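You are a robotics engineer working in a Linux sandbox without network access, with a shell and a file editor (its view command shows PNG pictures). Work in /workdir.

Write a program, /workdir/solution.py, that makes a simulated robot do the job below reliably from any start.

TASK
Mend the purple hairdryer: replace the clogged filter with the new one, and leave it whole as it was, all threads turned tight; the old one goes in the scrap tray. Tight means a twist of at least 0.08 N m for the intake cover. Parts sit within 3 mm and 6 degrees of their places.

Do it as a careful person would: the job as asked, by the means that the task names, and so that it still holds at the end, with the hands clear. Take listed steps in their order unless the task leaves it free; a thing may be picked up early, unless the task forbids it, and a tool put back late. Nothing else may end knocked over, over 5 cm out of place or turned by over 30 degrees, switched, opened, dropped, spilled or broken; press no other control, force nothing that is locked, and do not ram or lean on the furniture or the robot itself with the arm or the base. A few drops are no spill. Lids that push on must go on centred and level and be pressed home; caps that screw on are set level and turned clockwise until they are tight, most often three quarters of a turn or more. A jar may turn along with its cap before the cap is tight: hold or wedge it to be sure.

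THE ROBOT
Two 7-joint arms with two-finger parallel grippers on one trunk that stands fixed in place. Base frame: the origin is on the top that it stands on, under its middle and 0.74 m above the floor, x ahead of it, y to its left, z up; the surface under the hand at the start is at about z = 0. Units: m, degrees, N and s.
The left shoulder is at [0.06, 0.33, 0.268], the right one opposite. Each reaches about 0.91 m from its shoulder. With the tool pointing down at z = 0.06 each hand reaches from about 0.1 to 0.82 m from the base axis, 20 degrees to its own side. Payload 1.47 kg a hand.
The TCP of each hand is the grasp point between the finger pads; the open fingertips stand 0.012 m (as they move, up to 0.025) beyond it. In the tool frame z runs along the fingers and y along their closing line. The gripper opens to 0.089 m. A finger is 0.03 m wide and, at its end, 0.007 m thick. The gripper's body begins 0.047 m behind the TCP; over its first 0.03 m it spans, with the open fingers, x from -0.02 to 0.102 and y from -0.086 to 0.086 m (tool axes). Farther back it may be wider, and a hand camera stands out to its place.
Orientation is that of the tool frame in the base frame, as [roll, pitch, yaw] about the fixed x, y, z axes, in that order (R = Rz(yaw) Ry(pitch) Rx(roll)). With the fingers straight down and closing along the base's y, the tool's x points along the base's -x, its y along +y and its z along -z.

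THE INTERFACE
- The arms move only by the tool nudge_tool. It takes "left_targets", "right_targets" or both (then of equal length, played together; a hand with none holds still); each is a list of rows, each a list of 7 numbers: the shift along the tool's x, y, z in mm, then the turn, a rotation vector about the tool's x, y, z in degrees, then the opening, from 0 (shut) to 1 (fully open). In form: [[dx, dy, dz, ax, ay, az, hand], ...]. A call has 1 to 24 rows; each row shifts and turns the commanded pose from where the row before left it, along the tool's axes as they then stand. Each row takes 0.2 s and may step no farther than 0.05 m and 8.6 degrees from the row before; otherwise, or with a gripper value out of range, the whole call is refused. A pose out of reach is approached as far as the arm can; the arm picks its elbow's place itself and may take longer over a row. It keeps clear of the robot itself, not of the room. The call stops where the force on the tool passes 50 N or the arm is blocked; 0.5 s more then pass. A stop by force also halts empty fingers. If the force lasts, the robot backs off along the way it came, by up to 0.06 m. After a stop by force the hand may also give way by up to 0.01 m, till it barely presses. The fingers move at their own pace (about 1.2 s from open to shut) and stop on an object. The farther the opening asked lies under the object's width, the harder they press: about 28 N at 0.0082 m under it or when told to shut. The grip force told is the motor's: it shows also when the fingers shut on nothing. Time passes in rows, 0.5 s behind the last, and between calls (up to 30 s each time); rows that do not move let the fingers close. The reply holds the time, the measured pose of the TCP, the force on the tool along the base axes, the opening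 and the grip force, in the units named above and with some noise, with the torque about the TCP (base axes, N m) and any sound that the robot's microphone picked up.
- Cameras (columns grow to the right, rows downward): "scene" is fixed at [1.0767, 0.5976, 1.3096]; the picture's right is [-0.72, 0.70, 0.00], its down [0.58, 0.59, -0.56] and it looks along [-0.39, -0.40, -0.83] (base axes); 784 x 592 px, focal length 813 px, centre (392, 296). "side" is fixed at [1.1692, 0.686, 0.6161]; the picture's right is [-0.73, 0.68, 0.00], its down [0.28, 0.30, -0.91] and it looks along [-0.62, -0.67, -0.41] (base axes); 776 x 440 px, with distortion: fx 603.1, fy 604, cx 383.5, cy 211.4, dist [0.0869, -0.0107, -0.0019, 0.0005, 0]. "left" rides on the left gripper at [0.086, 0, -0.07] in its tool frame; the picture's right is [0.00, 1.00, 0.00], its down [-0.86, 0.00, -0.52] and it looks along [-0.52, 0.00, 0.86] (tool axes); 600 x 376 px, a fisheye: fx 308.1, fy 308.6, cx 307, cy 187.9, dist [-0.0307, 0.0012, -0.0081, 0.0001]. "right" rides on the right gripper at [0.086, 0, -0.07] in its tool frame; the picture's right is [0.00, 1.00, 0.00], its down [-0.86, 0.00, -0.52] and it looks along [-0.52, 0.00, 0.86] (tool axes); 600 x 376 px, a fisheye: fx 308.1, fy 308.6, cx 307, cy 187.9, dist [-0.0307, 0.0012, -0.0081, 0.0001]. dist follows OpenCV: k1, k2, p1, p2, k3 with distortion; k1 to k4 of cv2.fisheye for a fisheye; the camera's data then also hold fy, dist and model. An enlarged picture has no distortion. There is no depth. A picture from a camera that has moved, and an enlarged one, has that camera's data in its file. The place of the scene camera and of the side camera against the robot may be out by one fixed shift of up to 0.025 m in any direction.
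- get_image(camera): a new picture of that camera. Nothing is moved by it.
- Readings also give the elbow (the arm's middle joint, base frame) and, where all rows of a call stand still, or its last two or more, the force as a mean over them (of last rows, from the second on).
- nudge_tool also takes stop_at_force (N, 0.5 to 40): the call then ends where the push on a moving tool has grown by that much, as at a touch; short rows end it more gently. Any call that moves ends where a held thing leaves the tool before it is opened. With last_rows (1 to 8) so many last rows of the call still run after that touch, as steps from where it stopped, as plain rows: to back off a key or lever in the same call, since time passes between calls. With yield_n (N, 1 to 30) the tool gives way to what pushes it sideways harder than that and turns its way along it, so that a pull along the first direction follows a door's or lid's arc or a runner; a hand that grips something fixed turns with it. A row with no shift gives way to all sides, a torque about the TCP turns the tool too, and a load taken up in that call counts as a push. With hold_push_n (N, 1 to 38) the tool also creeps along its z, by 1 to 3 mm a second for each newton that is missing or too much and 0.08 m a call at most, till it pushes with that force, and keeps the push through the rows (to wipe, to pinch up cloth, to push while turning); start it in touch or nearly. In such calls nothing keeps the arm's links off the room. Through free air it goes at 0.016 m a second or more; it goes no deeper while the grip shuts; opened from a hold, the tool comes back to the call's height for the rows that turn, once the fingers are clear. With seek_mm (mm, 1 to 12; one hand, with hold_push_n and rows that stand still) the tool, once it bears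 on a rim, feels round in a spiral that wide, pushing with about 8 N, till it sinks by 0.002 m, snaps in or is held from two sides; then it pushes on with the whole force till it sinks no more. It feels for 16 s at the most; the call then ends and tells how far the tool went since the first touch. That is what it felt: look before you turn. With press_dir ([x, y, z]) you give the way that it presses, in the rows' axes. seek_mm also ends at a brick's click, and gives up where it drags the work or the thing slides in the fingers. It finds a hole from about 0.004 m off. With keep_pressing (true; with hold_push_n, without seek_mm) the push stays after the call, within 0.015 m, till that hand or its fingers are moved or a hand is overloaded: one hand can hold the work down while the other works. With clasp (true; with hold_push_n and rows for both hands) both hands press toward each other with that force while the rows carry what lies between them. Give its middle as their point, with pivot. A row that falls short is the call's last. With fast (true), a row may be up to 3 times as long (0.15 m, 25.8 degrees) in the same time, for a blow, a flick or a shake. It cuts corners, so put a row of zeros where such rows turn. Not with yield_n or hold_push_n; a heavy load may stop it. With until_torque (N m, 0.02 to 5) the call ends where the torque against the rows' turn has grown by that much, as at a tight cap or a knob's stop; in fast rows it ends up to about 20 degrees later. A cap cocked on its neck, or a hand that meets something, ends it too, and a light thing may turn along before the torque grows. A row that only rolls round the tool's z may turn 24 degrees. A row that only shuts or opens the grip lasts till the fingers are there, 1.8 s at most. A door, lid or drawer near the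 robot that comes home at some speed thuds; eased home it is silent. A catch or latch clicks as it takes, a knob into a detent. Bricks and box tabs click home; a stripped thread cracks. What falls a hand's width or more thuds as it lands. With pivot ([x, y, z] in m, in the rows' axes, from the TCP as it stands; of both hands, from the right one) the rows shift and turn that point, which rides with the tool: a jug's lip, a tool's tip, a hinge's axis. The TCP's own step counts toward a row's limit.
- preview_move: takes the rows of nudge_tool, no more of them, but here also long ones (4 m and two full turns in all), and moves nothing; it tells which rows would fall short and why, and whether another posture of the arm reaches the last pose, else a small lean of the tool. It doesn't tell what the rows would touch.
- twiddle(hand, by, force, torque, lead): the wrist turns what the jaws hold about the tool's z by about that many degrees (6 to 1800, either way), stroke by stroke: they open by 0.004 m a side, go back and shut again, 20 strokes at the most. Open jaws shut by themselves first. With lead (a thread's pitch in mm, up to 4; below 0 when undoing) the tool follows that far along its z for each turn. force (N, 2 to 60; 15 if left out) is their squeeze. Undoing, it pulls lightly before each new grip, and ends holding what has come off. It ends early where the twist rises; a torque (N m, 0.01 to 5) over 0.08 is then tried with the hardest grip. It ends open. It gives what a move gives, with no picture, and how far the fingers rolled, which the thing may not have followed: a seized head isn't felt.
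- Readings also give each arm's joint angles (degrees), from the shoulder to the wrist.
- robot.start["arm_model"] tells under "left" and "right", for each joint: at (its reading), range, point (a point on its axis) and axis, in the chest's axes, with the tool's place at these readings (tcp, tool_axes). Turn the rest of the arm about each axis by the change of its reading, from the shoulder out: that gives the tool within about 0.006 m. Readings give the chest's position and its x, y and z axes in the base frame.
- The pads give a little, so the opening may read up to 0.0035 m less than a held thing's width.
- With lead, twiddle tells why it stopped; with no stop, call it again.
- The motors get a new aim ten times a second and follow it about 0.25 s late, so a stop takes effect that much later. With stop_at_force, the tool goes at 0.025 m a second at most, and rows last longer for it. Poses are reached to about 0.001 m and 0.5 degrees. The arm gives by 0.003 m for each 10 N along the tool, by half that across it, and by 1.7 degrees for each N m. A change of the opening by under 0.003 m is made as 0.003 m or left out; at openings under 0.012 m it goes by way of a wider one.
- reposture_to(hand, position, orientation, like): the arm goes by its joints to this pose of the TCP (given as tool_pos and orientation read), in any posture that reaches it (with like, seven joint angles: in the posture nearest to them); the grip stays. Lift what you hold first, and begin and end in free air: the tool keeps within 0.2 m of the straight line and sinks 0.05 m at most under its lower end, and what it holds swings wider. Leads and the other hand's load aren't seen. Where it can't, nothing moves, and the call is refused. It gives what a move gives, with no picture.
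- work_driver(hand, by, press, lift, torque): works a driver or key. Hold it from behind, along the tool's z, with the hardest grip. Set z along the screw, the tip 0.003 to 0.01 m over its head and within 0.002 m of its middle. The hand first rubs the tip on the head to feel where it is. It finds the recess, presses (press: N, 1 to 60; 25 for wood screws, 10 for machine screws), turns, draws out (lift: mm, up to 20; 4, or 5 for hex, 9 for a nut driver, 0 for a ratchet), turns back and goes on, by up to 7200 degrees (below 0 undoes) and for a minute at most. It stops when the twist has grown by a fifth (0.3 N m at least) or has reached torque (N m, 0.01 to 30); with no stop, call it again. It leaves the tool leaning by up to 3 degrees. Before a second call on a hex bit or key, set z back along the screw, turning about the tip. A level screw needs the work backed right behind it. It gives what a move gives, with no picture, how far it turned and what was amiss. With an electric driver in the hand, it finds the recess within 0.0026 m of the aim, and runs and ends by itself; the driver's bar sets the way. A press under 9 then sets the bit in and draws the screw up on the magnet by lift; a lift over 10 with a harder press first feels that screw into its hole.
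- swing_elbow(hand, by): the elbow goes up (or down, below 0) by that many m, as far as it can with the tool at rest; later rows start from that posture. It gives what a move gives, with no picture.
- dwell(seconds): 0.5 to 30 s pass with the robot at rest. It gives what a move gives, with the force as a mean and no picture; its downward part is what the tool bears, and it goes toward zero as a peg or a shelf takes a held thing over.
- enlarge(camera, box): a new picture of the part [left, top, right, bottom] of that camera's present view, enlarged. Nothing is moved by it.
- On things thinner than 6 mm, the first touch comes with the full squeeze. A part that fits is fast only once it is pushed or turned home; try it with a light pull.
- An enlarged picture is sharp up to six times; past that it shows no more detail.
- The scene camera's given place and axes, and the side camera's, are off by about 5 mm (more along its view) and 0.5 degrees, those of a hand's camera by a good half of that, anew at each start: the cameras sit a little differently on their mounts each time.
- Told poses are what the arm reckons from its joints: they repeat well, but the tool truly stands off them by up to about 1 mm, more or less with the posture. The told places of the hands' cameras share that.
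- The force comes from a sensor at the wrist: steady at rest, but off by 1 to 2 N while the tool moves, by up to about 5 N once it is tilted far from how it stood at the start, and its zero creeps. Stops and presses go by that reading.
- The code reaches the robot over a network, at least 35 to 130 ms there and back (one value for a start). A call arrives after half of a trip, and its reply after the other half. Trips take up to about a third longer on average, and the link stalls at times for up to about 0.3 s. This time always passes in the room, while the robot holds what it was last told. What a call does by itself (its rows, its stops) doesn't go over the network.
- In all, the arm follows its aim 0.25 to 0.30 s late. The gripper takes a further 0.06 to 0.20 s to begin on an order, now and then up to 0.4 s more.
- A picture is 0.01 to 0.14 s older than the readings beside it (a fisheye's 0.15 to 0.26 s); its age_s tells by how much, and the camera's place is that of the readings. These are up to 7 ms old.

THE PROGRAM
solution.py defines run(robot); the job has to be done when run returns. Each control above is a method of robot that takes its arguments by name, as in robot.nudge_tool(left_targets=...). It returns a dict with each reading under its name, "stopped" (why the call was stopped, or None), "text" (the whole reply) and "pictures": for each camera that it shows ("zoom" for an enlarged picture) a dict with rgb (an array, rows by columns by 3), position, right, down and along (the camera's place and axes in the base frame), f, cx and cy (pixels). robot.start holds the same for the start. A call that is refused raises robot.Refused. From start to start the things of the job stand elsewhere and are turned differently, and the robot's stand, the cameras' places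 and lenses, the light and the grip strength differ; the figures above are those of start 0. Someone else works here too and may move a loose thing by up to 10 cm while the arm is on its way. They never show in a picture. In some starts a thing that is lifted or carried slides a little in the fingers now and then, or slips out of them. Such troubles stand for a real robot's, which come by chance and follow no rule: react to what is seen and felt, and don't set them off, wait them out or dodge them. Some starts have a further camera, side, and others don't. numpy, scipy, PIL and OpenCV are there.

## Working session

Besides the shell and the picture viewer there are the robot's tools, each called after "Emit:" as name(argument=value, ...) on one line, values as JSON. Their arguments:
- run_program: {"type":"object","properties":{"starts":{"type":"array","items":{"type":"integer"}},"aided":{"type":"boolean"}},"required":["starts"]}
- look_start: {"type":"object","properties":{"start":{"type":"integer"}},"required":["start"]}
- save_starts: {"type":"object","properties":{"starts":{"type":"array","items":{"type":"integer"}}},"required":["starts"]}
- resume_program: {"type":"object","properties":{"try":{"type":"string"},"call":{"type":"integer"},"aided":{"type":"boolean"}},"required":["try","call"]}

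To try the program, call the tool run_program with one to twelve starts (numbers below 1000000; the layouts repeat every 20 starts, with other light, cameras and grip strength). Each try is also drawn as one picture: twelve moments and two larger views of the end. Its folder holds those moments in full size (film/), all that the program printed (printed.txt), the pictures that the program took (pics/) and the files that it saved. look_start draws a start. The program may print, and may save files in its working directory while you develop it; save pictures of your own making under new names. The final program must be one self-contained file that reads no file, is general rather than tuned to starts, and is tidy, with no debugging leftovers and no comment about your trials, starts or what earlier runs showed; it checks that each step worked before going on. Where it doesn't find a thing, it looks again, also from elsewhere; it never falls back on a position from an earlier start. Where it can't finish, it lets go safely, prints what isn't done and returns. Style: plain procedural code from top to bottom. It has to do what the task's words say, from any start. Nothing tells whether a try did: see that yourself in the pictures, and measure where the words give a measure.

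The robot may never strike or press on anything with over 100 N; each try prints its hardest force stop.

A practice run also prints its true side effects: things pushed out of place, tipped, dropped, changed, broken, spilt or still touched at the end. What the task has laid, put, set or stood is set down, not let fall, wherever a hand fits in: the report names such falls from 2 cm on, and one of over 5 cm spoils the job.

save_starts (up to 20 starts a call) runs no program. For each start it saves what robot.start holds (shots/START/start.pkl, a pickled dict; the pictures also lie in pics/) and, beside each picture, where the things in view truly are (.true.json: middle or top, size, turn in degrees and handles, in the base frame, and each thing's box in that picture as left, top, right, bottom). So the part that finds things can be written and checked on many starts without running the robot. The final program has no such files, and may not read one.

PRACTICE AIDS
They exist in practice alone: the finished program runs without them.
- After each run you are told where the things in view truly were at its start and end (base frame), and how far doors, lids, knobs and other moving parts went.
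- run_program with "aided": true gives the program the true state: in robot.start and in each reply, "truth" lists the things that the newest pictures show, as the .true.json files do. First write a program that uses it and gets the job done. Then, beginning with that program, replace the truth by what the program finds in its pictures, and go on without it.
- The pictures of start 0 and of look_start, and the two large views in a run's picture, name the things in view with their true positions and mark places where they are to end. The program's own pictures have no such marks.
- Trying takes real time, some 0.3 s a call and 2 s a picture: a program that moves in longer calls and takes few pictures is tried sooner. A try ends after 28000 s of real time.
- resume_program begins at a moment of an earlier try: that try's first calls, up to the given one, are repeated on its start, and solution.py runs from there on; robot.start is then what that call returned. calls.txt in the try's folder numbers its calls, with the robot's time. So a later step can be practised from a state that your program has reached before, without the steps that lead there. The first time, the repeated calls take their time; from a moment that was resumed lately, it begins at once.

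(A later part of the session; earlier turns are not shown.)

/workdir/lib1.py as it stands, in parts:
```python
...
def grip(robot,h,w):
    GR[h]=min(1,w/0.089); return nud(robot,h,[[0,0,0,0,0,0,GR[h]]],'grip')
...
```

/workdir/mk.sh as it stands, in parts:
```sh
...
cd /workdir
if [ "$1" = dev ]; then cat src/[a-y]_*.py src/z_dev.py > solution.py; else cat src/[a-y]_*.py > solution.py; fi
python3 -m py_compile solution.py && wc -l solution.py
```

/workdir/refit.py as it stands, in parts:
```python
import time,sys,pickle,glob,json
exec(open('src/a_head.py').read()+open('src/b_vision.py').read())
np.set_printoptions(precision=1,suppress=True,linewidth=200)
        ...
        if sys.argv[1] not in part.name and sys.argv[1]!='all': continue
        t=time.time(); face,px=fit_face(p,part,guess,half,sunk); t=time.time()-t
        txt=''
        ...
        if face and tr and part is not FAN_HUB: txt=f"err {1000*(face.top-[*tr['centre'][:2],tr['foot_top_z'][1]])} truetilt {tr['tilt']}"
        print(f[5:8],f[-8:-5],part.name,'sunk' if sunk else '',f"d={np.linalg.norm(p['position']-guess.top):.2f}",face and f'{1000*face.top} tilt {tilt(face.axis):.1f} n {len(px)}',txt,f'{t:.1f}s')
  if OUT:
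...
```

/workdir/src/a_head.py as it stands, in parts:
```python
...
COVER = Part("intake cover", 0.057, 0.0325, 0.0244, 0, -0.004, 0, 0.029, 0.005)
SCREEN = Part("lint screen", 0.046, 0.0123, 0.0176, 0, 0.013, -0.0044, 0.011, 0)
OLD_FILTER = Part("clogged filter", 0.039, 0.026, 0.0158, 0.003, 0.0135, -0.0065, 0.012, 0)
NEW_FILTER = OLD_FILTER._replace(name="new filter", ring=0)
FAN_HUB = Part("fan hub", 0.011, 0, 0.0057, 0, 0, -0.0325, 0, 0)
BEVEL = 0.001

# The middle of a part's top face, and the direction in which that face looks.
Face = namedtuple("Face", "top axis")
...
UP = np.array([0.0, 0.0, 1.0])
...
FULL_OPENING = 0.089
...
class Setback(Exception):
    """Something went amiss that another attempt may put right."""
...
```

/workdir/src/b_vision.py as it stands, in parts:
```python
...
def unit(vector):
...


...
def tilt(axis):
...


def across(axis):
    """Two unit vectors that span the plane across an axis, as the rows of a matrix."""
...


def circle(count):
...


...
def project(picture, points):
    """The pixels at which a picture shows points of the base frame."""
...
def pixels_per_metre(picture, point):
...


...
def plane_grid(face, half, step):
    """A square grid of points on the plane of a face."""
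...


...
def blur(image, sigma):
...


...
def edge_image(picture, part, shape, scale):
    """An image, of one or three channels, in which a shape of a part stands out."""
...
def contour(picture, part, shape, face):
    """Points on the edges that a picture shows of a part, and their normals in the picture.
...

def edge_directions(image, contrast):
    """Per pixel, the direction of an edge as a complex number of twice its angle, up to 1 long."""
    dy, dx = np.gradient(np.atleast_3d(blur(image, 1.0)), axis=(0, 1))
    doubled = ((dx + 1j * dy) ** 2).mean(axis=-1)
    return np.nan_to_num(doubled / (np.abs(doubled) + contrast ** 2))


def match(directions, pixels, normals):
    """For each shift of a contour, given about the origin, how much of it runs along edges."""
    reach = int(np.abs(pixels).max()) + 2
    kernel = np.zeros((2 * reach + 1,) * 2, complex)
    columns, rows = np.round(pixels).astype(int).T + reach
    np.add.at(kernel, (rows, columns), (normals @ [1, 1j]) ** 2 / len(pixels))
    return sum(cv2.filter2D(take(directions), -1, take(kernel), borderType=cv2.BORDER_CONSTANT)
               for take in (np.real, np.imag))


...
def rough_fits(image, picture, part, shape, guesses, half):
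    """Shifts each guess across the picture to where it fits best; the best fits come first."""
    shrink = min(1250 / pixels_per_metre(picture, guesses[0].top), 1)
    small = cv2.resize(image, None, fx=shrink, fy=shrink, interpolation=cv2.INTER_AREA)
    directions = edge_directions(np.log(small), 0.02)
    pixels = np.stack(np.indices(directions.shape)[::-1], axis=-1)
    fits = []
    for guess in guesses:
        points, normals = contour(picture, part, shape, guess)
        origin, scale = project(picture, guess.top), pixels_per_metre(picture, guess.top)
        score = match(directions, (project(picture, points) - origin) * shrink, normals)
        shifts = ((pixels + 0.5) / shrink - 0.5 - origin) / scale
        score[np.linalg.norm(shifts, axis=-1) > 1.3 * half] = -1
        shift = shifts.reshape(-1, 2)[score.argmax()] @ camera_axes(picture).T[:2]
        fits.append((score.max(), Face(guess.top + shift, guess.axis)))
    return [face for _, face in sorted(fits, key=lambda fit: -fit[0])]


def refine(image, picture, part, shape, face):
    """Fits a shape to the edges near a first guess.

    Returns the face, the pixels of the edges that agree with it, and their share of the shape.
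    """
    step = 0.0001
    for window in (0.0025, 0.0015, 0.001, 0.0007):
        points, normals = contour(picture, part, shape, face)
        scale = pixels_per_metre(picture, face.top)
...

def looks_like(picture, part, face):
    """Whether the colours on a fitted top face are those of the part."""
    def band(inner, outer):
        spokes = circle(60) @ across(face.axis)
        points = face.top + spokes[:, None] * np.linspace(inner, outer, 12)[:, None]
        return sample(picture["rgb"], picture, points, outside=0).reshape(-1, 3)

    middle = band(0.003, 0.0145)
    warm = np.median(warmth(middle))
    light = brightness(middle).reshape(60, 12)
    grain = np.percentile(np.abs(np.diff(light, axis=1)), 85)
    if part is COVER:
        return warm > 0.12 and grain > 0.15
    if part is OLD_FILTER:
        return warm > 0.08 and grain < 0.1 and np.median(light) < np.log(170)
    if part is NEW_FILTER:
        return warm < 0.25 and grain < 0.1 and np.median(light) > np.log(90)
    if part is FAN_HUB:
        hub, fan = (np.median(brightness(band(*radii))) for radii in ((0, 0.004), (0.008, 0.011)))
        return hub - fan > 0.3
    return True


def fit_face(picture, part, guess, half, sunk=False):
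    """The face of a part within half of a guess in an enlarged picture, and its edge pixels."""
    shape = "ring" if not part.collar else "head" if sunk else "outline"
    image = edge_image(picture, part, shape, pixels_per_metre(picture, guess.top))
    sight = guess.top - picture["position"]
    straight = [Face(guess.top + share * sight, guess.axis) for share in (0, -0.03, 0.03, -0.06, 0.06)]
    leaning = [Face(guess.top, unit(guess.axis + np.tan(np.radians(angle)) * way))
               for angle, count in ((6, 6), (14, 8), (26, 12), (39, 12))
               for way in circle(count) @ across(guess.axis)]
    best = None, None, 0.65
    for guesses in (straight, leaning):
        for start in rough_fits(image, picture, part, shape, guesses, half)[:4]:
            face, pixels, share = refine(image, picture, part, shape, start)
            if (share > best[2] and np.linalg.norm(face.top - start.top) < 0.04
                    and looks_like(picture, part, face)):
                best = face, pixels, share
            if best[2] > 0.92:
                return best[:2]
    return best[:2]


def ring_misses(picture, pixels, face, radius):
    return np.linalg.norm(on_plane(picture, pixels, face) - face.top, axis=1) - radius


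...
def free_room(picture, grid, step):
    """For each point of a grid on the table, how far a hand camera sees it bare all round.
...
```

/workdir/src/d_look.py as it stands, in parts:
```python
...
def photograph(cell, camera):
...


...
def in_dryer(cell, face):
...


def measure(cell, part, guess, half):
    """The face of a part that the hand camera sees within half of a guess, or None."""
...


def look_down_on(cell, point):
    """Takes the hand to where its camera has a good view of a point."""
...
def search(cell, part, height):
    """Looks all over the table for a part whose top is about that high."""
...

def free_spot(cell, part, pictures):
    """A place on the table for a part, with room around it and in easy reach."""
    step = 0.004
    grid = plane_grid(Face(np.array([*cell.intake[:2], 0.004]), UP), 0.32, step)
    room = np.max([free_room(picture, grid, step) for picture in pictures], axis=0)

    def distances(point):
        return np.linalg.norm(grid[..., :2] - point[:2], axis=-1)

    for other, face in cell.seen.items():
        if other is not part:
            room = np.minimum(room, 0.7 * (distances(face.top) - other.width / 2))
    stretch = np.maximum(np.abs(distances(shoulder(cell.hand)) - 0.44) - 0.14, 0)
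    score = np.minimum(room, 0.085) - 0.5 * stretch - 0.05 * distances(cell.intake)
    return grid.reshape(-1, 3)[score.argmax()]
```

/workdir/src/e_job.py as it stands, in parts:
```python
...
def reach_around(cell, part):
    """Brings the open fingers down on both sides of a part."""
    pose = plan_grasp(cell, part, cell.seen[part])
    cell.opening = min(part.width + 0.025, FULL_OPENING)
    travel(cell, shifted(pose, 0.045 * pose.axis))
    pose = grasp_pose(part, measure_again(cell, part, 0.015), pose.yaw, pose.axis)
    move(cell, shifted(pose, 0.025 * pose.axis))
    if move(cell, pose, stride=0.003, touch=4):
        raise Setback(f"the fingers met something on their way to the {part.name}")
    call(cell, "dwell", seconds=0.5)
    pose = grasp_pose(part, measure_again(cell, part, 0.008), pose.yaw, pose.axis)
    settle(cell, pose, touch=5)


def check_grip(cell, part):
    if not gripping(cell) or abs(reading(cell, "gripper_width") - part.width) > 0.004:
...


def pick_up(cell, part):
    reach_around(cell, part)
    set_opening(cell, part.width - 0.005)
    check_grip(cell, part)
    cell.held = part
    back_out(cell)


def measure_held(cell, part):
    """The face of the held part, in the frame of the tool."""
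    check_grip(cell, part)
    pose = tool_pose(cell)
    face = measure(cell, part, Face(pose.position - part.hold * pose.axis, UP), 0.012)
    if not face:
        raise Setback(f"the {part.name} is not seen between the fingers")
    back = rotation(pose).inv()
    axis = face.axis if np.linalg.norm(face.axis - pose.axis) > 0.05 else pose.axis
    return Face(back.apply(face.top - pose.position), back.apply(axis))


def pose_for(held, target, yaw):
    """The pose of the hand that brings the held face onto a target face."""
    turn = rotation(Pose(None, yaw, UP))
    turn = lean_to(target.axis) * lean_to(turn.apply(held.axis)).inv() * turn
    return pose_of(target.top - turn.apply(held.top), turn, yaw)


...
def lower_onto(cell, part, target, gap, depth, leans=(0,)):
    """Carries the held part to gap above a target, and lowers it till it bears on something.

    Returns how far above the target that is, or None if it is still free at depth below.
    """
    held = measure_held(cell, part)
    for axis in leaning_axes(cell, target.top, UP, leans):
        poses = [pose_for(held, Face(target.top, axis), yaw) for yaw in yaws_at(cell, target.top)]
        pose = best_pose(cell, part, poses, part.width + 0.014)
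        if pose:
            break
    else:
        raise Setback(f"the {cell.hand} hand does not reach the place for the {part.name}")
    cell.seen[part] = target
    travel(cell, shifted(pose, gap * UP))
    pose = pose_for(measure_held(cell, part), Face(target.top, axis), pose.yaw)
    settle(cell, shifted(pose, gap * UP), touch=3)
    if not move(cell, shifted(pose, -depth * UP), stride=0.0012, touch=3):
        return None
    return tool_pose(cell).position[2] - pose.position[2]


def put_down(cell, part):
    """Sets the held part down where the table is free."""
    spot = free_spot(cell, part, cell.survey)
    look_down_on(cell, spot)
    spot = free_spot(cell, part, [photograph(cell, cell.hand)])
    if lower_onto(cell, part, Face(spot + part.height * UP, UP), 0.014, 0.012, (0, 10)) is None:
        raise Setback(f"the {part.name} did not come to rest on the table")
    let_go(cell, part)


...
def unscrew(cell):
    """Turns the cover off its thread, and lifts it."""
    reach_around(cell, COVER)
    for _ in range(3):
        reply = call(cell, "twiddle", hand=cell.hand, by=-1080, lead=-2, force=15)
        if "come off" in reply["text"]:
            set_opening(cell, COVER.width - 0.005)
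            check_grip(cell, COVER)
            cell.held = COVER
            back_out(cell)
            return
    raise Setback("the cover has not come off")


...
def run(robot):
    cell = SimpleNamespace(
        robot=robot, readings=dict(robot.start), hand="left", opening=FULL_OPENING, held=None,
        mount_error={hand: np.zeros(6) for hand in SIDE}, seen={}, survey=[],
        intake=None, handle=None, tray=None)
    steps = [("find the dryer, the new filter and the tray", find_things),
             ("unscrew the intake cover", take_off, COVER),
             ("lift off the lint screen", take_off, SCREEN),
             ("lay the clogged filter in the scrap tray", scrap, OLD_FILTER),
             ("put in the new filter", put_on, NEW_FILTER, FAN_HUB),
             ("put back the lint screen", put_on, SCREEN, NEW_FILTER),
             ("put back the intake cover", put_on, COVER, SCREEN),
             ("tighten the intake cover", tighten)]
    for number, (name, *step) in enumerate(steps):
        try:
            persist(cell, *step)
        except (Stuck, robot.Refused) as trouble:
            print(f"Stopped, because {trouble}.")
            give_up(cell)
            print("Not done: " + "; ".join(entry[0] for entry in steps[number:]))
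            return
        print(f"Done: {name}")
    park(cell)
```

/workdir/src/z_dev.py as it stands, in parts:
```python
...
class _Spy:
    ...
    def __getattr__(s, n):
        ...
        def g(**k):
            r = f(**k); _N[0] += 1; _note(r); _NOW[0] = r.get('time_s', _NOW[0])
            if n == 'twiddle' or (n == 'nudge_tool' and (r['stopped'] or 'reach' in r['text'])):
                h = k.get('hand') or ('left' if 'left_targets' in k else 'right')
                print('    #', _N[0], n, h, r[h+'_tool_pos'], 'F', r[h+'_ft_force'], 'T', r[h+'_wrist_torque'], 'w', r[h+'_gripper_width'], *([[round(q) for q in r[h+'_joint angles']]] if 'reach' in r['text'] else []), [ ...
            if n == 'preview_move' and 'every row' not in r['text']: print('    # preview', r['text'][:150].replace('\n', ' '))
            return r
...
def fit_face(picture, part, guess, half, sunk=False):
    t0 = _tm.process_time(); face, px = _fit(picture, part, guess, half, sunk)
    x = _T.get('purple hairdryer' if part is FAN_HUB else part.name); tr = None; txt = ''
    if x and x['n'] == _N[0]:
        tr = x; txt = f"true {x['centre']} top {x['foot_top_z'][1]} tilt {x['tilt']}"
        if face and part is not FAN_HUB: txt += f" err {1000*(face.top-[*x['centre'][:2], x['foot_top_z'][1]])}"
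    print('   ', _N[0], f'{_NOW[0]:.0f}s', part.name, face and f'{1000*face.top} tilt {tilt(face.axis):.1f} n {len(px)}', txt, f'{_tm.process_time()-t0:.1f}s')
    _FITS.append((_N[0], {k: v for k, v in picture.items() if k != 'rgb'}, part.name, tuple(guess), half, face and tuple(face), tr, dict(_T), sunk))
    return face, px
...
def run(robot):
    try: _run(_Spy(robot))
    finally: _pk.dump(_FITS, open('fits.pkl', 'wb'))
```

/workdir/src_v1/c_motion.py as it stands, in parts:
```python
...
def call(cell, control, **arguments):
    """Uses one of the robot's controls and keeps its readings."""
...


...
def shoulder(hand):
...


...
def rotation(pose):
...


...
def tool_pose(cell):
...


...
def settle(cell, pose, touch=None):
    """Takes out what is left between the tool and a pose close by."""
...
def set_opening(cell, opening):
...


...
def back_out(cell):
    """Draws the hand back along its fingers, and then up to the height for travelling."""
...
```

```bash
cd /workdir && python3 - <<'E'
s=open('src/a_head.py').read()
s=s.replace('0.0158, 0.003,','0.0158, 0.0035,').replace('BEVEL = 0.001\n','BEVEL = 0.0012\n').replace('0.0244','0.0245').replace('0.0176','0.0177').replace('0.0057','0.0058')
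open('src/a_head.py','w').write(s)
s=open('src/d_look.py').read()
a=s.index('def free_spot')
s=s[:a]+'''def free_spot(cell, part):
    """A place on the table for a part, with room around it and in easy reach."""
    step = 0.004
    grid = plane_grid(Face(np.array([*cell.intake[:2], 0.004]), UP), 0.32, step)

    def distances(point):
        return np.linalg.norm(grid[..., :2] - point[:2], axis=-1)

    room = np.max([free_room(picture, grid, step) for picture in cell.survey], axis=0)
    for other, face in cell.seen.items():
        if other is not part:
            room = np.minimum(room, 0.8 * (distances(face.top) - other.width / 2))
    stretch = np.maximum(np.abs(distances(shoulder(cell.hand)) - 0.45) - 0.15, 0)
    for _ in range(3):
        score = np.minimum(room, 0.08) - 0.5 * stretch - 0.05 * distances(cell.intake)
        spot = grid.reshape(-1, 3)[score.argmax()]
        look_down_on(cell, spot)
        room_now = free_room(photograph(cell, cell.hand), grid, step)
        if room_now.flat[score.argmax()] > 0.03:
            break
        room = np.where(distances(spot) < 0.06, room_now, room)
    return spot
'''
open('src/d_look.py','w').write(s)
s=open('src/e_job.py').read()
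a=s.index('def measure_held'); b=s.index('def pose_for')
s=s[:a]+'''def measure_held(cell, part, exact):
    """The face of the held part, in the frame of the tool.

    If it cannot be made out and need not be exact, it is taken to sit as it was gripped.
    """
    check_grip(cell, part)
    pose = tool_pose(cell)
    turn = rotation(pose)
    guess = Face(pose.position + turn.apply(cell.grip.top), turn.apply(cell.grip.axis))
    face = measure(cell, part, guess, 0.012)
    if face:
        axis = face.axis if np.linalg.norm(face.axis - guess.axis) > 0.03 else guess.axis
        cell.grip = in_tool_frame(pose, Face(face.top, axis))
    elif exact:
        put_down(cell, part)
        raise Setback(f"the {part.name} was not seen well between the fingers")
    return cell.grip


'''+s[b:]
s=s.replace('''def pick_up(cell, part):
    reach_around(cell, part)
    set_opening(cell, part.width - 0.005)
    check_grip(cell, part)
    cell.held = part
    back_out(cell)
''','''def in_tool_frame(pose, face):
    back = rotation(pose).inv()
    return Face(back.apply(face.top - pose.position), back.apply(face.axis))


def lift(cell, part, grip):
    """Shuts the fingers on a part that is between them, as grip tells, and lifts it."""
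    set_opening(cell, part.width - 0.005)
    check_grip(cell, part)
    cell.held, cell.grip = part, grip
    back_out(cell)


def pick_up(cell, part):
    lift(cell, part, reach_around(cell, part))
''')
s=s.replace('''    """Brings the open fingers down on both sides of a part."""''','''    """Brings the open fingers down on both sides of a part; returns its face in their frame."""''')
s=s.replace('''    settle(cell, pose, touch=5)
''','''    settle(cell, pose, touch=5)
    face = cell.seen[part]
    return in_tool_frame(pose, Face(face.top, face.axis if tilt(face.axis) > 4 else UP))
''')
s=s.replace('''    reach_around(cell, COVER)
    for _ in range(3):
        reply = call(cell, "twiddle", hand=cell.hand, by=-1080, lead=-2, force=15)
        if "come off" in reply["text"]:
            set_opening(cell, COVER.width - 0.005)
            check_grip(cell, COVER)
            cell.held = COVER
            back_out(cell)
            return
''','''    grip = reach_around(cell, COVER)
    for _ in range(3):
        reply = call(cell, "twiddle", hand=cell.hand, by=-1080, lead=-2, force=15)
        if "come off" in reply["text"]:
            lift(cell, COVER, grip)
            return
''')
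s=s.replace('''    held = measure_held(cell, part)
''','''    exact = in_dryer(cell, target)
    held = measure_held(cell, part, exact)
''').replace("pose_for(measure_held(cell, part),","pose_for(measure_held(cell, part, exact),")
s=s.replace('''    spot = free_spot(cell, part, cell.survey)
    look_down_on(cell, spot)
    spot = free_spot(cell, part, [photograph(cell, cell.hand)])
''','''    spot = free_spot(cell, part)
''')
s=s.replace("opening=FULL_OPENING, held=None,","opening=FULL_OPENING, held=None, grip=None,")
open('src/e_job.py','w').write(s)
s=open('src/c_motion.py').read()
s=s.replace("        back_out(cell)\n        cell.opening = FULL_OPENING\n","        back_out(cell)\n        cell.opening = cell.opening if cell.held else FULL_OPENING\n")
open('src/c_motion.py','w').write(s)
s=open('src/z_dev.py').read()
s=s.replace("[l[:230 if 'reach' in l else 100] for l","[('TOUCH' if 'as much as was asked' in l else l[:230]) for l")
s=s.replace("txt = f\"true {x['centre']} top {x['foot_top_z'][1]} tilt {x['tilt']}\"","txt = f\"T {[round(1000*v) for v in x['centre']]} tilt {x['tilt']}\"")
s=s.replace("    finally: _pk.dump(_FITS, open('fits.pkl', 'wb'))","    finally:\n        _pk.dump(_FITS, open('fits.pkl', 'wb')); print('.' * 100 + '\\n' + ('.' * 100 + '\\n') * 0)")
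open('src/z_dev.py','w').write(s)
E
./mk.sh dev
```

```text
1243 solution.py
```

Emit:
run_program(starts=[0], aided=true)

```text
start 0: the program ran to its end; ended at 433 s after 329 calls; force stops 0; side effects: dr filter is still touched; picture: runs/014_start0/film.png
truly, at the start (base frame, m): new filter middle [0.694, 0.079, 0.021], turned 180.0 degrees; intake cover middle [0.553, 0.064, 0.173], turned 180.0 degrees; scrap top [0.149, 0.096, 0.004], turned 154.0 degrees; purple hairdryer middle [0.491, 0.064, 0.093], turned 180.0 degrees; dryer holder middle [0.509, 0.064, 0.07], turned -180.0 degrees; dryer service board middle [0.584, -0.031, 0.004], turned -180.0 degrees; scrap tray middle [0.149, 0.096, 0.012], turned 154.0 degrees
truly, at the end (base frame, m): new filter middle [0.454, 0.473, 0.372], turned 164.0 degrees; lint screen middle [0.449, -0.08, 0.014], turned 137.0 degrees; intake cover middle [0.549, 0.256, 0.016], turned 24.0 degrees; clogged filter middle [0.151, 0.096, 0.017], turned 139.0 degrees; scrap top [0.149, 0.096, 0.004], turned 154.0 degrees
hed something
    286 381s fan hub [553.2  64.2 155.7] tilt 0.2 n 90 T [491, 65, 93] tilt 0 0.1s
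    287 381s new filter [564.   68.5 255.4] tilt 49.1 n 107 T [553, 63, 242] tilt 11 err [11.   5.5 -4.6] 0.4s
    290 384s new filter [554.4  66.6 204.3] tilt 5.8 n 77 T [556, 63, 182] tilt 39 err [-1.6  3.6 -2.7] 0.3s
    # 291 nudge_tool left [0.5376, 0.0579, 0.2005] F [0.3, -2.1, 2.9] T [0.17, 0.31, 0.19] w 0.0389 ['TOUCH']
  trying again: the left hand touched something
    295 390s fan hub [552.8  64.2 155.6] tilt 0.5 n 90 T [491, 64, 93] tilt 0 0.1s
    296 390s new filter [563.5  69.2 256.1] tilt 51.7 n 107 T [552, 63, 243] tilt 11 err [11.5  6.2 -4.9] 0.3s
    299 394s new filter [554.2  65.3 203.2] tilt 1.2 n 77 T [556, 64, 181] tilt 41 err [-1.8  1.3 -4.8] 0.3s
    # 300 nudge_tool left [0.5371, 0.0571, 0.1986] F [0.8, -2.4, 3.3] T [0.14, 0.4, 0.25] w 0.0389 ['TOUCH']
  trying again: the left hand touched something
    304 400s fan hub [553.1  64.3 156.2] tilt 0.5 n 90 T [491, 64, 93] tilt 0 0.1s
    305 400s new filter [563.1  68.9 255.9] tilt 51.3 n 112 T [552, 63, 243] tilt 11 err [11.1  5.9 -4.1] 0.3s
    308 404s new filter [553.7  65.4 203.9] tilt 1.2 n 78 T [556, 64, 181] tilt 41 err [-2.3  1.4 -5.1] 0.3s
    # 309 nudge_tool left [0.5376, 0.057, 0.1984] F [0.1, -2.1, 3.5] T [0.12, 0.34, 0.22] w 0.0389 ['TOUCH']
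  trying again: the left hand touched something
    313 410s fan hub [553.   64.3 155.6] tilt 0.3 n 90 T [491, 64, 93] tilt 0 0.1s
    314 410s new filter [562.9  69.6 255.4] tilt 51.7 n 102 T [552, 63, 242] tilt 11 err [10.9  6.6 -4.6] 0.3s
    317 413s new filter [554.4  64.8 203.7] tilt 3.6 n 75 T [557, 64, 182] tilt 41 err [-2.6  0.8 -5.3] 0.3s
    # 318 nudge_tool left [0.5377, 0.0578, 0.1985] F [0.3, -2.5, 3.3] T [0.16, 0.36, 0.25] w 0.0389 ['TOUCH']
  trying again: the left hand touched something
Stopped, because too many attempts have failed.
    323 421s new filter [351.7 -26.4 257.7] tilt 33.7 n 75 T [340, -28, 244] tilt 11 err [11.7  1.6 -4.3] 0.3s
    326 424s new filter [343.3 -25.9  48.5] tilt 4.2 n 79 T [340, -27, 27] tilt 22 err [ 3.3  1.1 -0.5] 0.3s
    # 327 nudge_tool left [0.3266, -0.0282, 0.0496] F [0.5, -1.3, 1.8] T [0.16, 0.09, 0.06] w 0.0389 ['TOUCH']
  while letting go: the left hand touched something
Not done: put in the new filter; put back the lint screen; put back the intake cover; tighten the intake cover
....................................................................................................
```

```bash
cd /workdir && grep -n -A28 "Done: lay" runs/014_start0/printed.txt | cut -c1-190; python3 refit.py "new filter" runs/014_start0 | head -12
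```

```text
45:Done: lay the clogged filter in the scrap tray
46-    166 255s new filter [695.2  79.6  36.6] tilt 0.5 n 128 T [694, 79, 21] tilt 0 err [1.2 0.6 2.6] 0.1s
47-    169 259s new filter [695.1  79.3  35.3] tilt 0.8 n 129 T [694, 79, 21] tilt 0 err [1.1 0.3 1.3] 0.0s
48-    173 264s new filter [694.9  79.1  34.8] tilt 1.4 n 127 T [694, 79, 21] tilt 0 err [0.9 0.1 0.8] 0.0s
49-    179 272s fan hub [554.7  64.1 156.4] tilt 0.4 n 90 T [492, 63, 93] tilt 0 0.1s
50-    180 272s new filter [553.8  64.2 256.4] tilt 0.2 n 120 T [553, 64, 243] tilt 0 err [0.8 0.2 0.4] 0.1s
51-    183 274s new filter [565.3  68.5 189.5] tilt 22.2 n 85 T [554, 64, 186] tilt 0 err [11.3  4.5 -9.5] 0.3s
52-    # 187 nudge_tool left [0.5363, 0.0617, 0.2125] F [0.5, -1.1, 1.3] T [0.14, 0.02, 0.02] w 0.0392 ['TOUCH']
53-    lowered new filter [555.   64.3 183. ] 11.6
54-  trying again: the new filter caught 12 mm above its seat
55-    191 284s fan hub [554.1  64.1 155.7] tilt 0.2 n 90 T [492, 63, 93] tilt 0 0.1s
56-    192 284s new filter [552.5  63.  254.2] tilt 8.2 n 106 T [554, 64, 243] tilt 1 err [-1.5 -1.  -1.8] 0.3s
57-    195 287s new filter [561.8  69.4 190.3] tilt 31.8 n 95 T [555, 65, 187] tilt 8 err [  6.8   4.4 -13.7] 0.3s
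58-    # 199 nudge_tool left [0.5443, 0.0552, 0.2023] F [1.2, -1.5, 2.2] T [0.11, 0.07, 0.03] w 0.0392 ['TOUCH']
59-    lowered new filter [554.6  64.5 183. ] 1.0
60-    204 300s new filter [552.8  62.6 186.5] tilt 9.2 n 88 T [553, 63, 172] tilt 8 err [-0.2 -0.4 -1.5] 0.1s
61-    207 301s new filter [552.9  62.7 186.2] tilt 9.6 n 89 T [553, 63, 172] tilt 8 err [-0.1 -0.3 -1.8] 0.0s
62-    211 306s new filter [553.   62.5 185.7] tilt 8.8 n 82 T [553, 63, 172] tilt 8 err [-0.  -0.5 -2.3] 0.3s
63-    218 314s fan hub [554.1  65.1 156.3] tilt 0.6 n 90 T [491, 65, 93] tilt 0 0.1s
64-    219 314s new filter [550.6  61.8 253. ] tilt 1.0 n 121 T [553, 64, 242] tilt 3 err [-2.4 -2.2 -4. ] 0.0s
65-    222 316s new filter [555.   66.1 198.9] tilt 4.8 n 109 T [557, 67, 188] tilt 3 err [-2.  -0.9 -3.1] 0.3s
66-    # 226 nudge_tool left [0.5585, 0.0674, 0.2045] F [0.1, -0.2, 0.3] T [0.03, 0.07, 0.01] w 0.0392 ['TOUCH']
67-    lowered new filter [554.4  65.2 183. ] 4.6
68-  trying again: the new filter caught 5 mm above its seat
69-    230 326s fan hub [553.2  64.3 156.1] tilt 0.2 n 90 T [491, 65, 93] tilt 0 0.0s
70-    231 326s new filter [551.   62.8 253.4] tilt 4.2 n 109 T [553, 64, 242] tilt 3 err [-2.  -1.2 -3.6] 0.3s
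71-    234 328s new filter [555.4  66.5 201.1] tilt 2.0 n 111 T [554, 66, 187] tilt 7 err [ 1.4  0.5 -2.9] 0.3s
72-    # 238 nudge_tool left [0.556, 0.0659, 0.2052] F [0.3, 0.2, -0.2] T [0.04, 0.04, -0.02] w 0.0392 ['TOUCH']
73-    lowered new filter [553.6  64.6 183. ] 8.1
014 065 new filter  d=0.32 [695.1  79.8  36. ] tilt 0.6 n 128 err [1.1 0.8 2. ] truetilt 0 0.1s
014 189 new filter  d=0.31 [695.2  79.6  36.6] tilt 0.5 n 128 err [1.2 0.6 2.6] truetilt 0 0.1s
014 193 new filter  d=0.16 [695.1  79.3  35.3] tilt 0.8 n 129 err [1.1 0.3 1.3] truetilt 0 0.0s
014 197 new filter  d=0.12 [694.9  79.1  34.8] tilt 1.4 n 127 err [0.9 0.1 0.8] truetilt 0 0.0s
014 205 new filter  d=0.12 [553.8  64.2 256.4] tilt 0.2 n 120 err [0.8 0.2 0.4] truetilt 0 0.1s
014 208 new filter  d=0.12 [565.3  68.5 189.5] tilt 22.2 n 85 err [11.3  4.5 -9.5] truetilt 0 0.3s
014 217 new filter  d=0.12 [552.5  63.  254.2] tilt 8.2 n 106 err [-1.5 -1.  -1.8] truetilt 1 0.3s
014 220 new filter  d=0.13 [561.8  69.4 190.3] tilt 31.8 n 95 err [  6.8   4.4 -13.7] truetilt 8 0.3s
014 230 new filter sunk d=0.20 [552.8  62.6 186.5] tilt 9.2 n 88 err [-0.2 -0.4 -1.5] truetilt 8 0.1s
014 233 new filter sunk d=0.16 [552.9  62.7 186.2] tilt 9.6 n 89 err [-0.1 -0.3 -1.8] truetilt 8 0.0s
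014 238 new filter sunk d=0.12 [553.   62.5 185.7] tilt 8.8 n 82 err [-0.  -0.5 -2.3] truetilt 8 0.3s
014 246 new filter  d=0.12 [550.6  61.8 253. ] tilt 1.0 n 121 err [-2.4 -2.2 -4. ] truetilt 3 0.0s
```

View /workdir/m.png

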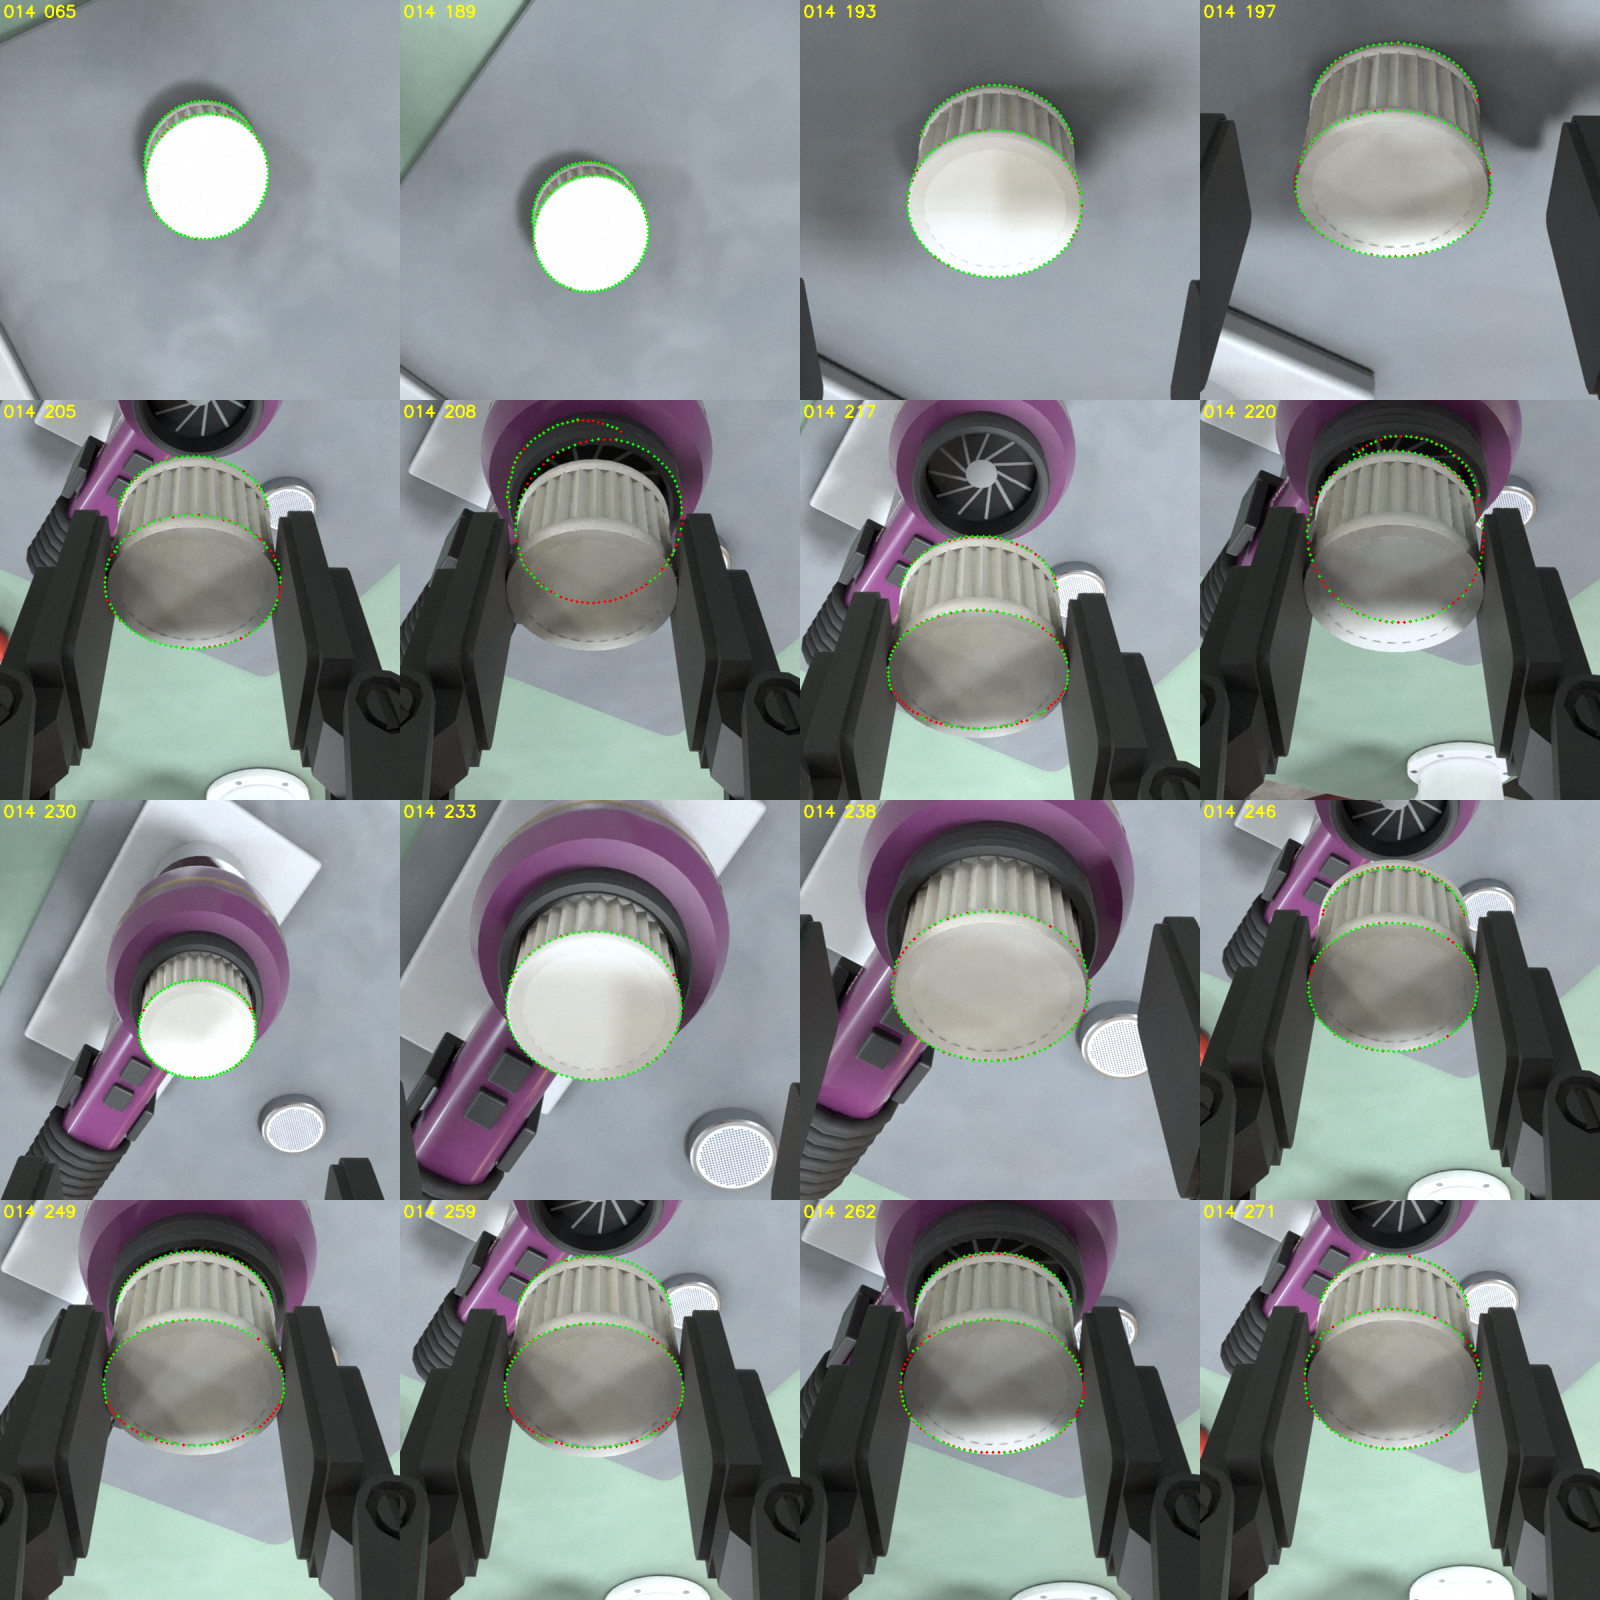

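```bash
cd /workdir && python3 - <<'E'
s=open('src/b_vision.py').read()
a=s.index('def edge_directions'); b=s.index('def match')
s=s[:a]+'''def edge_directions(image, shrink):
    """Per pixel of a shrunk image, twice the angle of its edge as a complex number up to 1 long."""
    small = cv2.resize(image, None, fx=shrink, fy=shrink, interpolation=cv2.INTER_AREA)
    dy, dx = np.gradient(np.atleast_3d(blur(np.log(small), 0.8)), axis=(0, 1))
    doubled = ((dx + 1j * dy) ** 2).mean(axis=-1)
    return doubled / (np.abs(doubled) + 0.012 ** 2)


'''+s[b:]
s=s.replace('''    shrink = min(1250 / pixels_per_metre(picture, guesses[0].top), 1)
    small = cv2.resize(image, None, fx=shrink, fy=shrink, interpolation=cv2.INTER_AREA)
    directions = edge_directions(np.log(small), 0.02)
''','''    shrink = min(1400 / pixels_per_metre(picture, guesses[0].top), 1)
    directions = edge_directions(image, shrink)
''')
a=s.index('def refine('); b=s.index('def looks_like')
s=s[:a]+'''def nearest_edges(image, pixels, normals, scale, window):
    """Which pixels of a contour have an edge along their normal, and where those edges are."""
    offsets = np.arange(-window, window, 0.0001)
    lines = pixels[:, None] + normals[:, None] * scale * offsets[:, None]
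    sideways = (normals[:, ::-1] * [1, -1])[:, None] * scale
    profiles = np.mean([cv2.remap(image, (lines + side * sideways).astype(np.float32), None,
                                  cv2.INTER_LINEAR, borderMode=cv2.BORDER_REPLICATE)
                        for side in np.linspace(-0.0006, 0.0006, 5)], axis=0)
    profiles = np.atleast_3d(cv2.GaussianBlur(profiles, (9, 1), 1.2))
    slopes = np.gradient(profiles, axis=1) / profiles.mean(axis=1, keepdims=True)
    slopes = np.sqrt((slopes ** 2).mean(axis=-1))
    peaks = (slopes >= cv2.dilate(slopes, np.ones((1, 7)))) & (slopes > 0.004)
    scores = peaks * slopes / (slopes + 0.015) * np.exp(-(offsets / window) ** 2)
    rows = np.flatnonzero(peaks.any(axis=1))
    return rows, lines[rows, scores.argmax(axis=1)[rows]]


def refine(image, picture, part, shape, face):
    """Fits a shape to the edges near a first guess. Returns the face and the edges' pixels."""
    for window in (0.002, 0.0012, 0.0008, 0.0006):
        points, normals = contour(picture, part, shape, face)
        scale = pixels_per_metre(picture, face.top)
        rows, found = nearest_edges(image, project(picture, points), normals, scale, window)

        def turn(change):
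            return Rotation.from_rotvec(change[3:] @ across(face.axis) / 20)

        def misses(change):
            moved = face.top + change[:3] / 1000 + turn(change).apply(points - face.top)
            gaps = ((project(picture, moved[rows]) - found) * normals[rows]).sum(axis=1)
            return np.r_[1000 * gaps / scale, change / 30]

        fit = least_squares(misses, np.zeros(5), loss="soft_l1", f_scale=0.1, max_nfev=20)
        face = Face(face.top + fit.x[:3] / 1000, turn(fit.x).apply(face.axis))
    return face, found[np.abs(fit.fun[:-5]) < 0.25]


def agreement(image, picture, part, shape, face):
    """How much of a fitted shape runs along edges of the image, up to 1."""
    shrink = min(3000 / pixels_per_metre(picture, face.top), 1)
    directions = edge_directions(image, shrink)
    points, normals = contour(picture, part, shape, face)
    pixels = np.round((project(picture, points) + 0.5) * shrink - 0.5).astype(int)
    columns, rows = np.clip(pixels, 0, np.array(directions.shape[::-1]) - 1).T
    return float(np.real(directions[rows, columns] * np.conj(normals @ [1, 1j]) ** 2).mean())


'''+s[b:]
a=s.index('def fit_face'); b=s.index('def ring_misses')
s=s[:a]+'''def best_fit(picture, part, shape, rounds, half):
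    """The best fit of a shape from rounds of guesses; a very good one ends the search.

    Returns the face and the pixels of its edges, or twice None.
    """
    image = edge_image(picture, part, shape, pixels_per_metre(picture, rounds[0][0].top))
    best, least = (None, None), LEAST
    for guesses in rounds:
        for start in rough_fits(image, picture, part, shape, guesses, half)[:4]:
            face, pixels = refine(image, picture, part, shape, start)
            score = agreement(image, picture, part, shape, face)
            if (score > least and np.linalg.norm(face.top - start.top) < 0.04
                    and looks_like(picture, part, face)):
                best, least = (face, pixels), score
                SCORE[0] = score
        if least > 0.8:
            break
    return best


def fit_face(picture, part, guess, half, sunk=False, hinge=None):
    """Fits a part that is about upright, within half of a guess, to an enlarged picture.

    With a hinge, the part can only have turned about that direction.
    """
    shape = "ring" if not part.collar else "head" if sunk else "outline"
    sight = guess.top - picture["position"]
    tops = [guess.top + share * sight for share in (0, -0.03, 0.03, -0.06, 0.06)]
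    if hinge is None:
        leaning = [Face(guess.top, unit(guess.axis + np.tan(np.radians(angle)) * way))
                   for angle, count in ((6, 6), (14, 8), (26, 12), (39, 12))
                   for way in circle(count) @ across(guess.axis)]
    else:
        turns = Rotation.from_rotvec(np.outer(np.arange(-30, 31, 3), hinge), degrees=True)
        leaning = [Face(top, axis) for top in tops[:3] for axis in turns.apply(guess.axis)]
    return best_fit(picture, part, shape, [[Face(top, guess.axis) for top in tops], leaning], half)


LEAST = 0.3
SCORE = [0]


'''+s[b:]
s=s.replace("return warm < 0.25 and grain < 0.1 and np.median(light) > np.log(90)","return warm < 0.25 and grain < 0.1 and np.median(light) > np.log(60)")
open('src/b_vision.py','w').write(s)
s=open('refit.py').read()
s=s.replace("face,px=fit_face(p,part,guess,half,sunk);","face,px=fit_face(p,part,guess,half,sunk,p['right'] if half==0.012 else None);").replace("n {len(px)}'","n {len(px)} q {SCORE[0]:.2f}'")
s=s.replace("        t=time.time(); face","        if os.environ.get('ONLY') and f[-8:-5] not in os.environ['ONLY']: continue\n        t=time.time(); face").replace("import time,","import os,time,")
open('refit.py','w').write(s)
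E
python3 refit.py all runs/013_start0 | sed -n '12,42p' | cut -c5-;  python3 refit.py "new filter" runs/014_start0 | head -18 | cut -c5-
```

```text
065 new filter  d=0.32 [695.3  79.7  36.1] tilt 0.7 n 127 q 0.99 err [1.3 0.7 2.1] truetilt 0 0.2s
075 intake cover sunk d=0.20 [552.8  64.1 189.2] tilt 0.5 n 90 q 1.00 err [-0.2  0.1  0.2] truetilt 0 0.1s
078 intake cover sunk d=0.14 [553.2  63.7 189.1] tilt 0.6 n 90 q 1.00 err [ 0.2 -0.3  0.1] truetilt 0 0.1s
083 intake cover sunk d=0.11 [553.1  63.8 189. ] tilt 0.6 n 90 q 1.00 err [ 0.1 -0.2  0. ] truetilt 0 0.1s
092 intake cover  d=0.11 [469.3 -80.7 272.5] tilt 0.3 n 90 q 1.00 err [ 0.3  0.3 -0.5] truetilt 0 0.1s
097 intake cover  d=0.11 [353.5 -47.4  50.2] tilt 0.1 n 90 q 1.00 err [0.5 0.6 0.2] truetilt 0 0.1s
104 intake cover  d=0.32 [354.3 -48.4  41.6] tilt 0.4 n 90 q 1.00 err [ 1.3 -0.4  0.6] truetilt 0 0.1s
107 lint screen sunk d=0.20 [553.   64.  185.1] tilt 0.6 n 88 q 0.99 err [ 1.  -0.   1.1] truetilt 0 0.1s
110 lint screen sunk d=0.16 [552.7  64.3 184.4] tilt 0.5 n 90 q 0.99 err [0.7 0.3 0.4] truetilt 0 0.1s
115 lint screen sunk d=0.12 [552.7  64.6 184.2] tilt 0.4 n 90 q 0.99 err [0.7 0.6 0.2] truetilt 0 0.1s
121 lint screen  d=0.12 [552.2 257.4 255.4] tilt 0.7 n 90 q 0.99 err [ 0.2  0.4 -0.6] truetilt 1 0.1s
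125 lint screen  d=0.12 [560.  257.8  28.1] tilt 0.9 n 90 q 0.99 err [0.  0.8 0.1] truetilt 1 0.1s
135 lint screen  d=0.34 [560.4 257.   13. ] tilt 0.4 n 90 q 0.99 err [ 0.4 -0.   1. ] truetilt 0 0.1s
138 clogged filter sunk d=0.20 [553.4  63.7 183.8] tilt 0.8 n 180 q 0.97 err [ 0.4 -0.3  1.8] truetilt 0 0.2s
141 clogged filter sunk d=0.16 [553.3  63.6 183.4] tilt 0.6 n 180 q 0.95 err [ 0.3 -0.4  1.4] truetilt 0 0.1s
146 clogged filter sunk d=0.12 [553.4  63.9 183.1] tilt 0.4 n 179 q 0.94 err [ 0.4 -0.1  1.1] truetilt 0 0.1s
155 clogged filter  d=0.12 [150.5  95.7 253.1] tilt 0.6 n 208 q 0.92 err [ 0.5 -0.3  0.1] truetilt 0 0.1s
159 clogged filter  d=0.12 [151.2  98.2  56.5] tilt 3.2 n 182 q 0.89 err [ 1.2  1.2 -3.5] truetilt 5 0.1s
169 clogged filter  d=0.32 [150.1  95.8  31. ] tilt 0.2 n 210 q 0.97 err [ 0.1 -1.2  1. ] truetilt 0 0.2s
175 new filter  d=0.31 [694.8  78.6  36.9] tilt 0.4 n 127 q 0.98 err [ 0.8 -0.4  2.9] truetilt 0 0.2s
178 new filter  d=0.16 [694.6  79.5  34.5] tilt 0.1 n 119 q 0.99 err [0.6 0.5 0.5] truetilt 0 0.1s
183 new filter  d=0.12 [694.   79.8  33.6] tilt 0.1 n 106 q 0.96 err [-0.   0.8 -0.4] truetilt 0 0.1s
192 fan hub  d=0.20 [552.9  64.6 155.1] tilt 0.4 n 90 q 0.99  0.1s
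193 new filter  d=0.12 [554.3  62.4 257. ] tilt 0.8 n 118 q 0.78 err [0.3 0.4 0. ] truetilt 1 0.4s
196 fan hub  d=0.20 [552.7  64.7 154.7] tilt 0.3 n 90 q 0.99  0.1s
197 new filter  d=0.12 [551.5  64.8 253.2] tilt 2.1 n 88 q 0.77 err [-2.5  2.8 -3.8] truetilt 0 0.4s
200 fan hub  d=0.20 [553.   64.5 155.4] tilt 0.7 n 90 q 0.99  0.1s
201 new filter  d=0.12 [552.3  65.5 253.1] tilt 2.1 n 87 q 0.77 err [-1.7  2.5 -3.9] truetilt 0 0.4s
204 fan hub  d=0.20 [553.   64.5 155.6] tilt 0.7 n 90 q 0.99  0.1s
205 new filter  d=0.12 [555.   63.2 257.4] tilt 0.7 n 107 q 0.78 err [-0.   0.2 -0.6] truetilt 1 0.4s
208 fan hub  d=0.20 [552.9  64.6 155.2] tilt 0.5 n 90 q 0.99  0.1s
065 new filter  d=0.32 [695.1  79.8  36. ] tilt 0.6 n 127 q 0.98 err [1.1 0.8 2. ] truetilt 0 0.2s
189 new filter  d=0.31 [695.1  79.5  36.4] tilt 0.4 n 126 q 0.98 err [1.1 0.5 2.4] truetilt 0 0.2s
193 new filter  d=0.16 [695.1  79.3  35.3] tilt 0.9 n 126 q 0.98 err [1.1 0.3 1.3] truetilt 0 0.1s
197 new filter  d=0.12 [694.8  79.1  34.8] tilt 1.5 n 125 q 0.94 err [0.8 0.1 0.8] truetilt 0 0.1s
205 new filter  d=0.12 [553.7  64.3 256.5] tilt 0.6 n 113 q 0.72 err [0.7 0.3 0.5] truetilt 0 0.4s
208 new filter  d=0.12 [554.3  64.7 199.4] tilt 0.7 n 115 q 0.74 err [0.3 0.7 0.4] truetilt 0 0.4s
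217 new filter  d=0.12 [562.1  67.8 250.5] tilt 49.6 n 98 q 0.57 err [ 8.1  3.8 -5.5] truetilt 1 0.4s
220 new filter  d=0.13 [552.8  63.8 198. ] tilt 5.8 n 111 q 0.80 err [-2.2 -1.2 -6. ] truetilt 8 0.1s
230 new filter sunk d=0.20 [552.8  62.5 186.4] tilt 9.2 n 87 q 0.95 err [-0.2 -0.5 -1.6] truetilt 8 0.2s
233 new filter sunk d=0.16 [552.8  62.7 186.1] tilt 9.6 n 87 q 0.92 err [-0.2 -0.3 -1.9] truetilt 8 0.1s
238 new filter sunk d=0.12 [551.5  62.4 184.3] tilt 7.9 n 74 q 0.78 err [-1.5 -0.6 -3.7] truetilt 8 0.3s
246 new filter  d=0.12 [550.5  61.7 252.9] tilt 1.0 n 113 q 0.80 err [-2.5 -2.3 -4.1] truetilt 3 0.4s
249 new filter  d=0.13 [555.   66.1 198.9] tilt 4.8 n 102 q 0.74 err [-2.  -0.9 -3.1] truetilt 3 0.4s
259 new filter  d=0.13 [552.1  63.5 255.6] tilt 1.5 n 84 q 0.73 err [-0.9 -0.5 -1.4] truetilt 3 0.4s
262 new filter  d=0.13 [553.5  65.2 197.5] tilt 11.2 n 74 q 0.77 err [-0.5 -0.8 -6.5] truetilt 7 0.4s
271 new filter  d=0.12 [548.9  61.5 253.1] tilt 1.3 n 111 q 0.80 err [-3.1 -1.5 -3.9] truetilt 3 0.1s
274 new filter  d=0.12 [551.3  62.6 196.7] tilt 7.4 n 96 q 0.75 err [-1.7 -1.4 -1.3] truetilt 0 0.4s
282 new filter  d=0.12 [550.3  62.3 251.7] tilt 5.9 n 86 q 0.75 err [-1.7 -1.7 -4.3] truetilt 3 0.4s
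```

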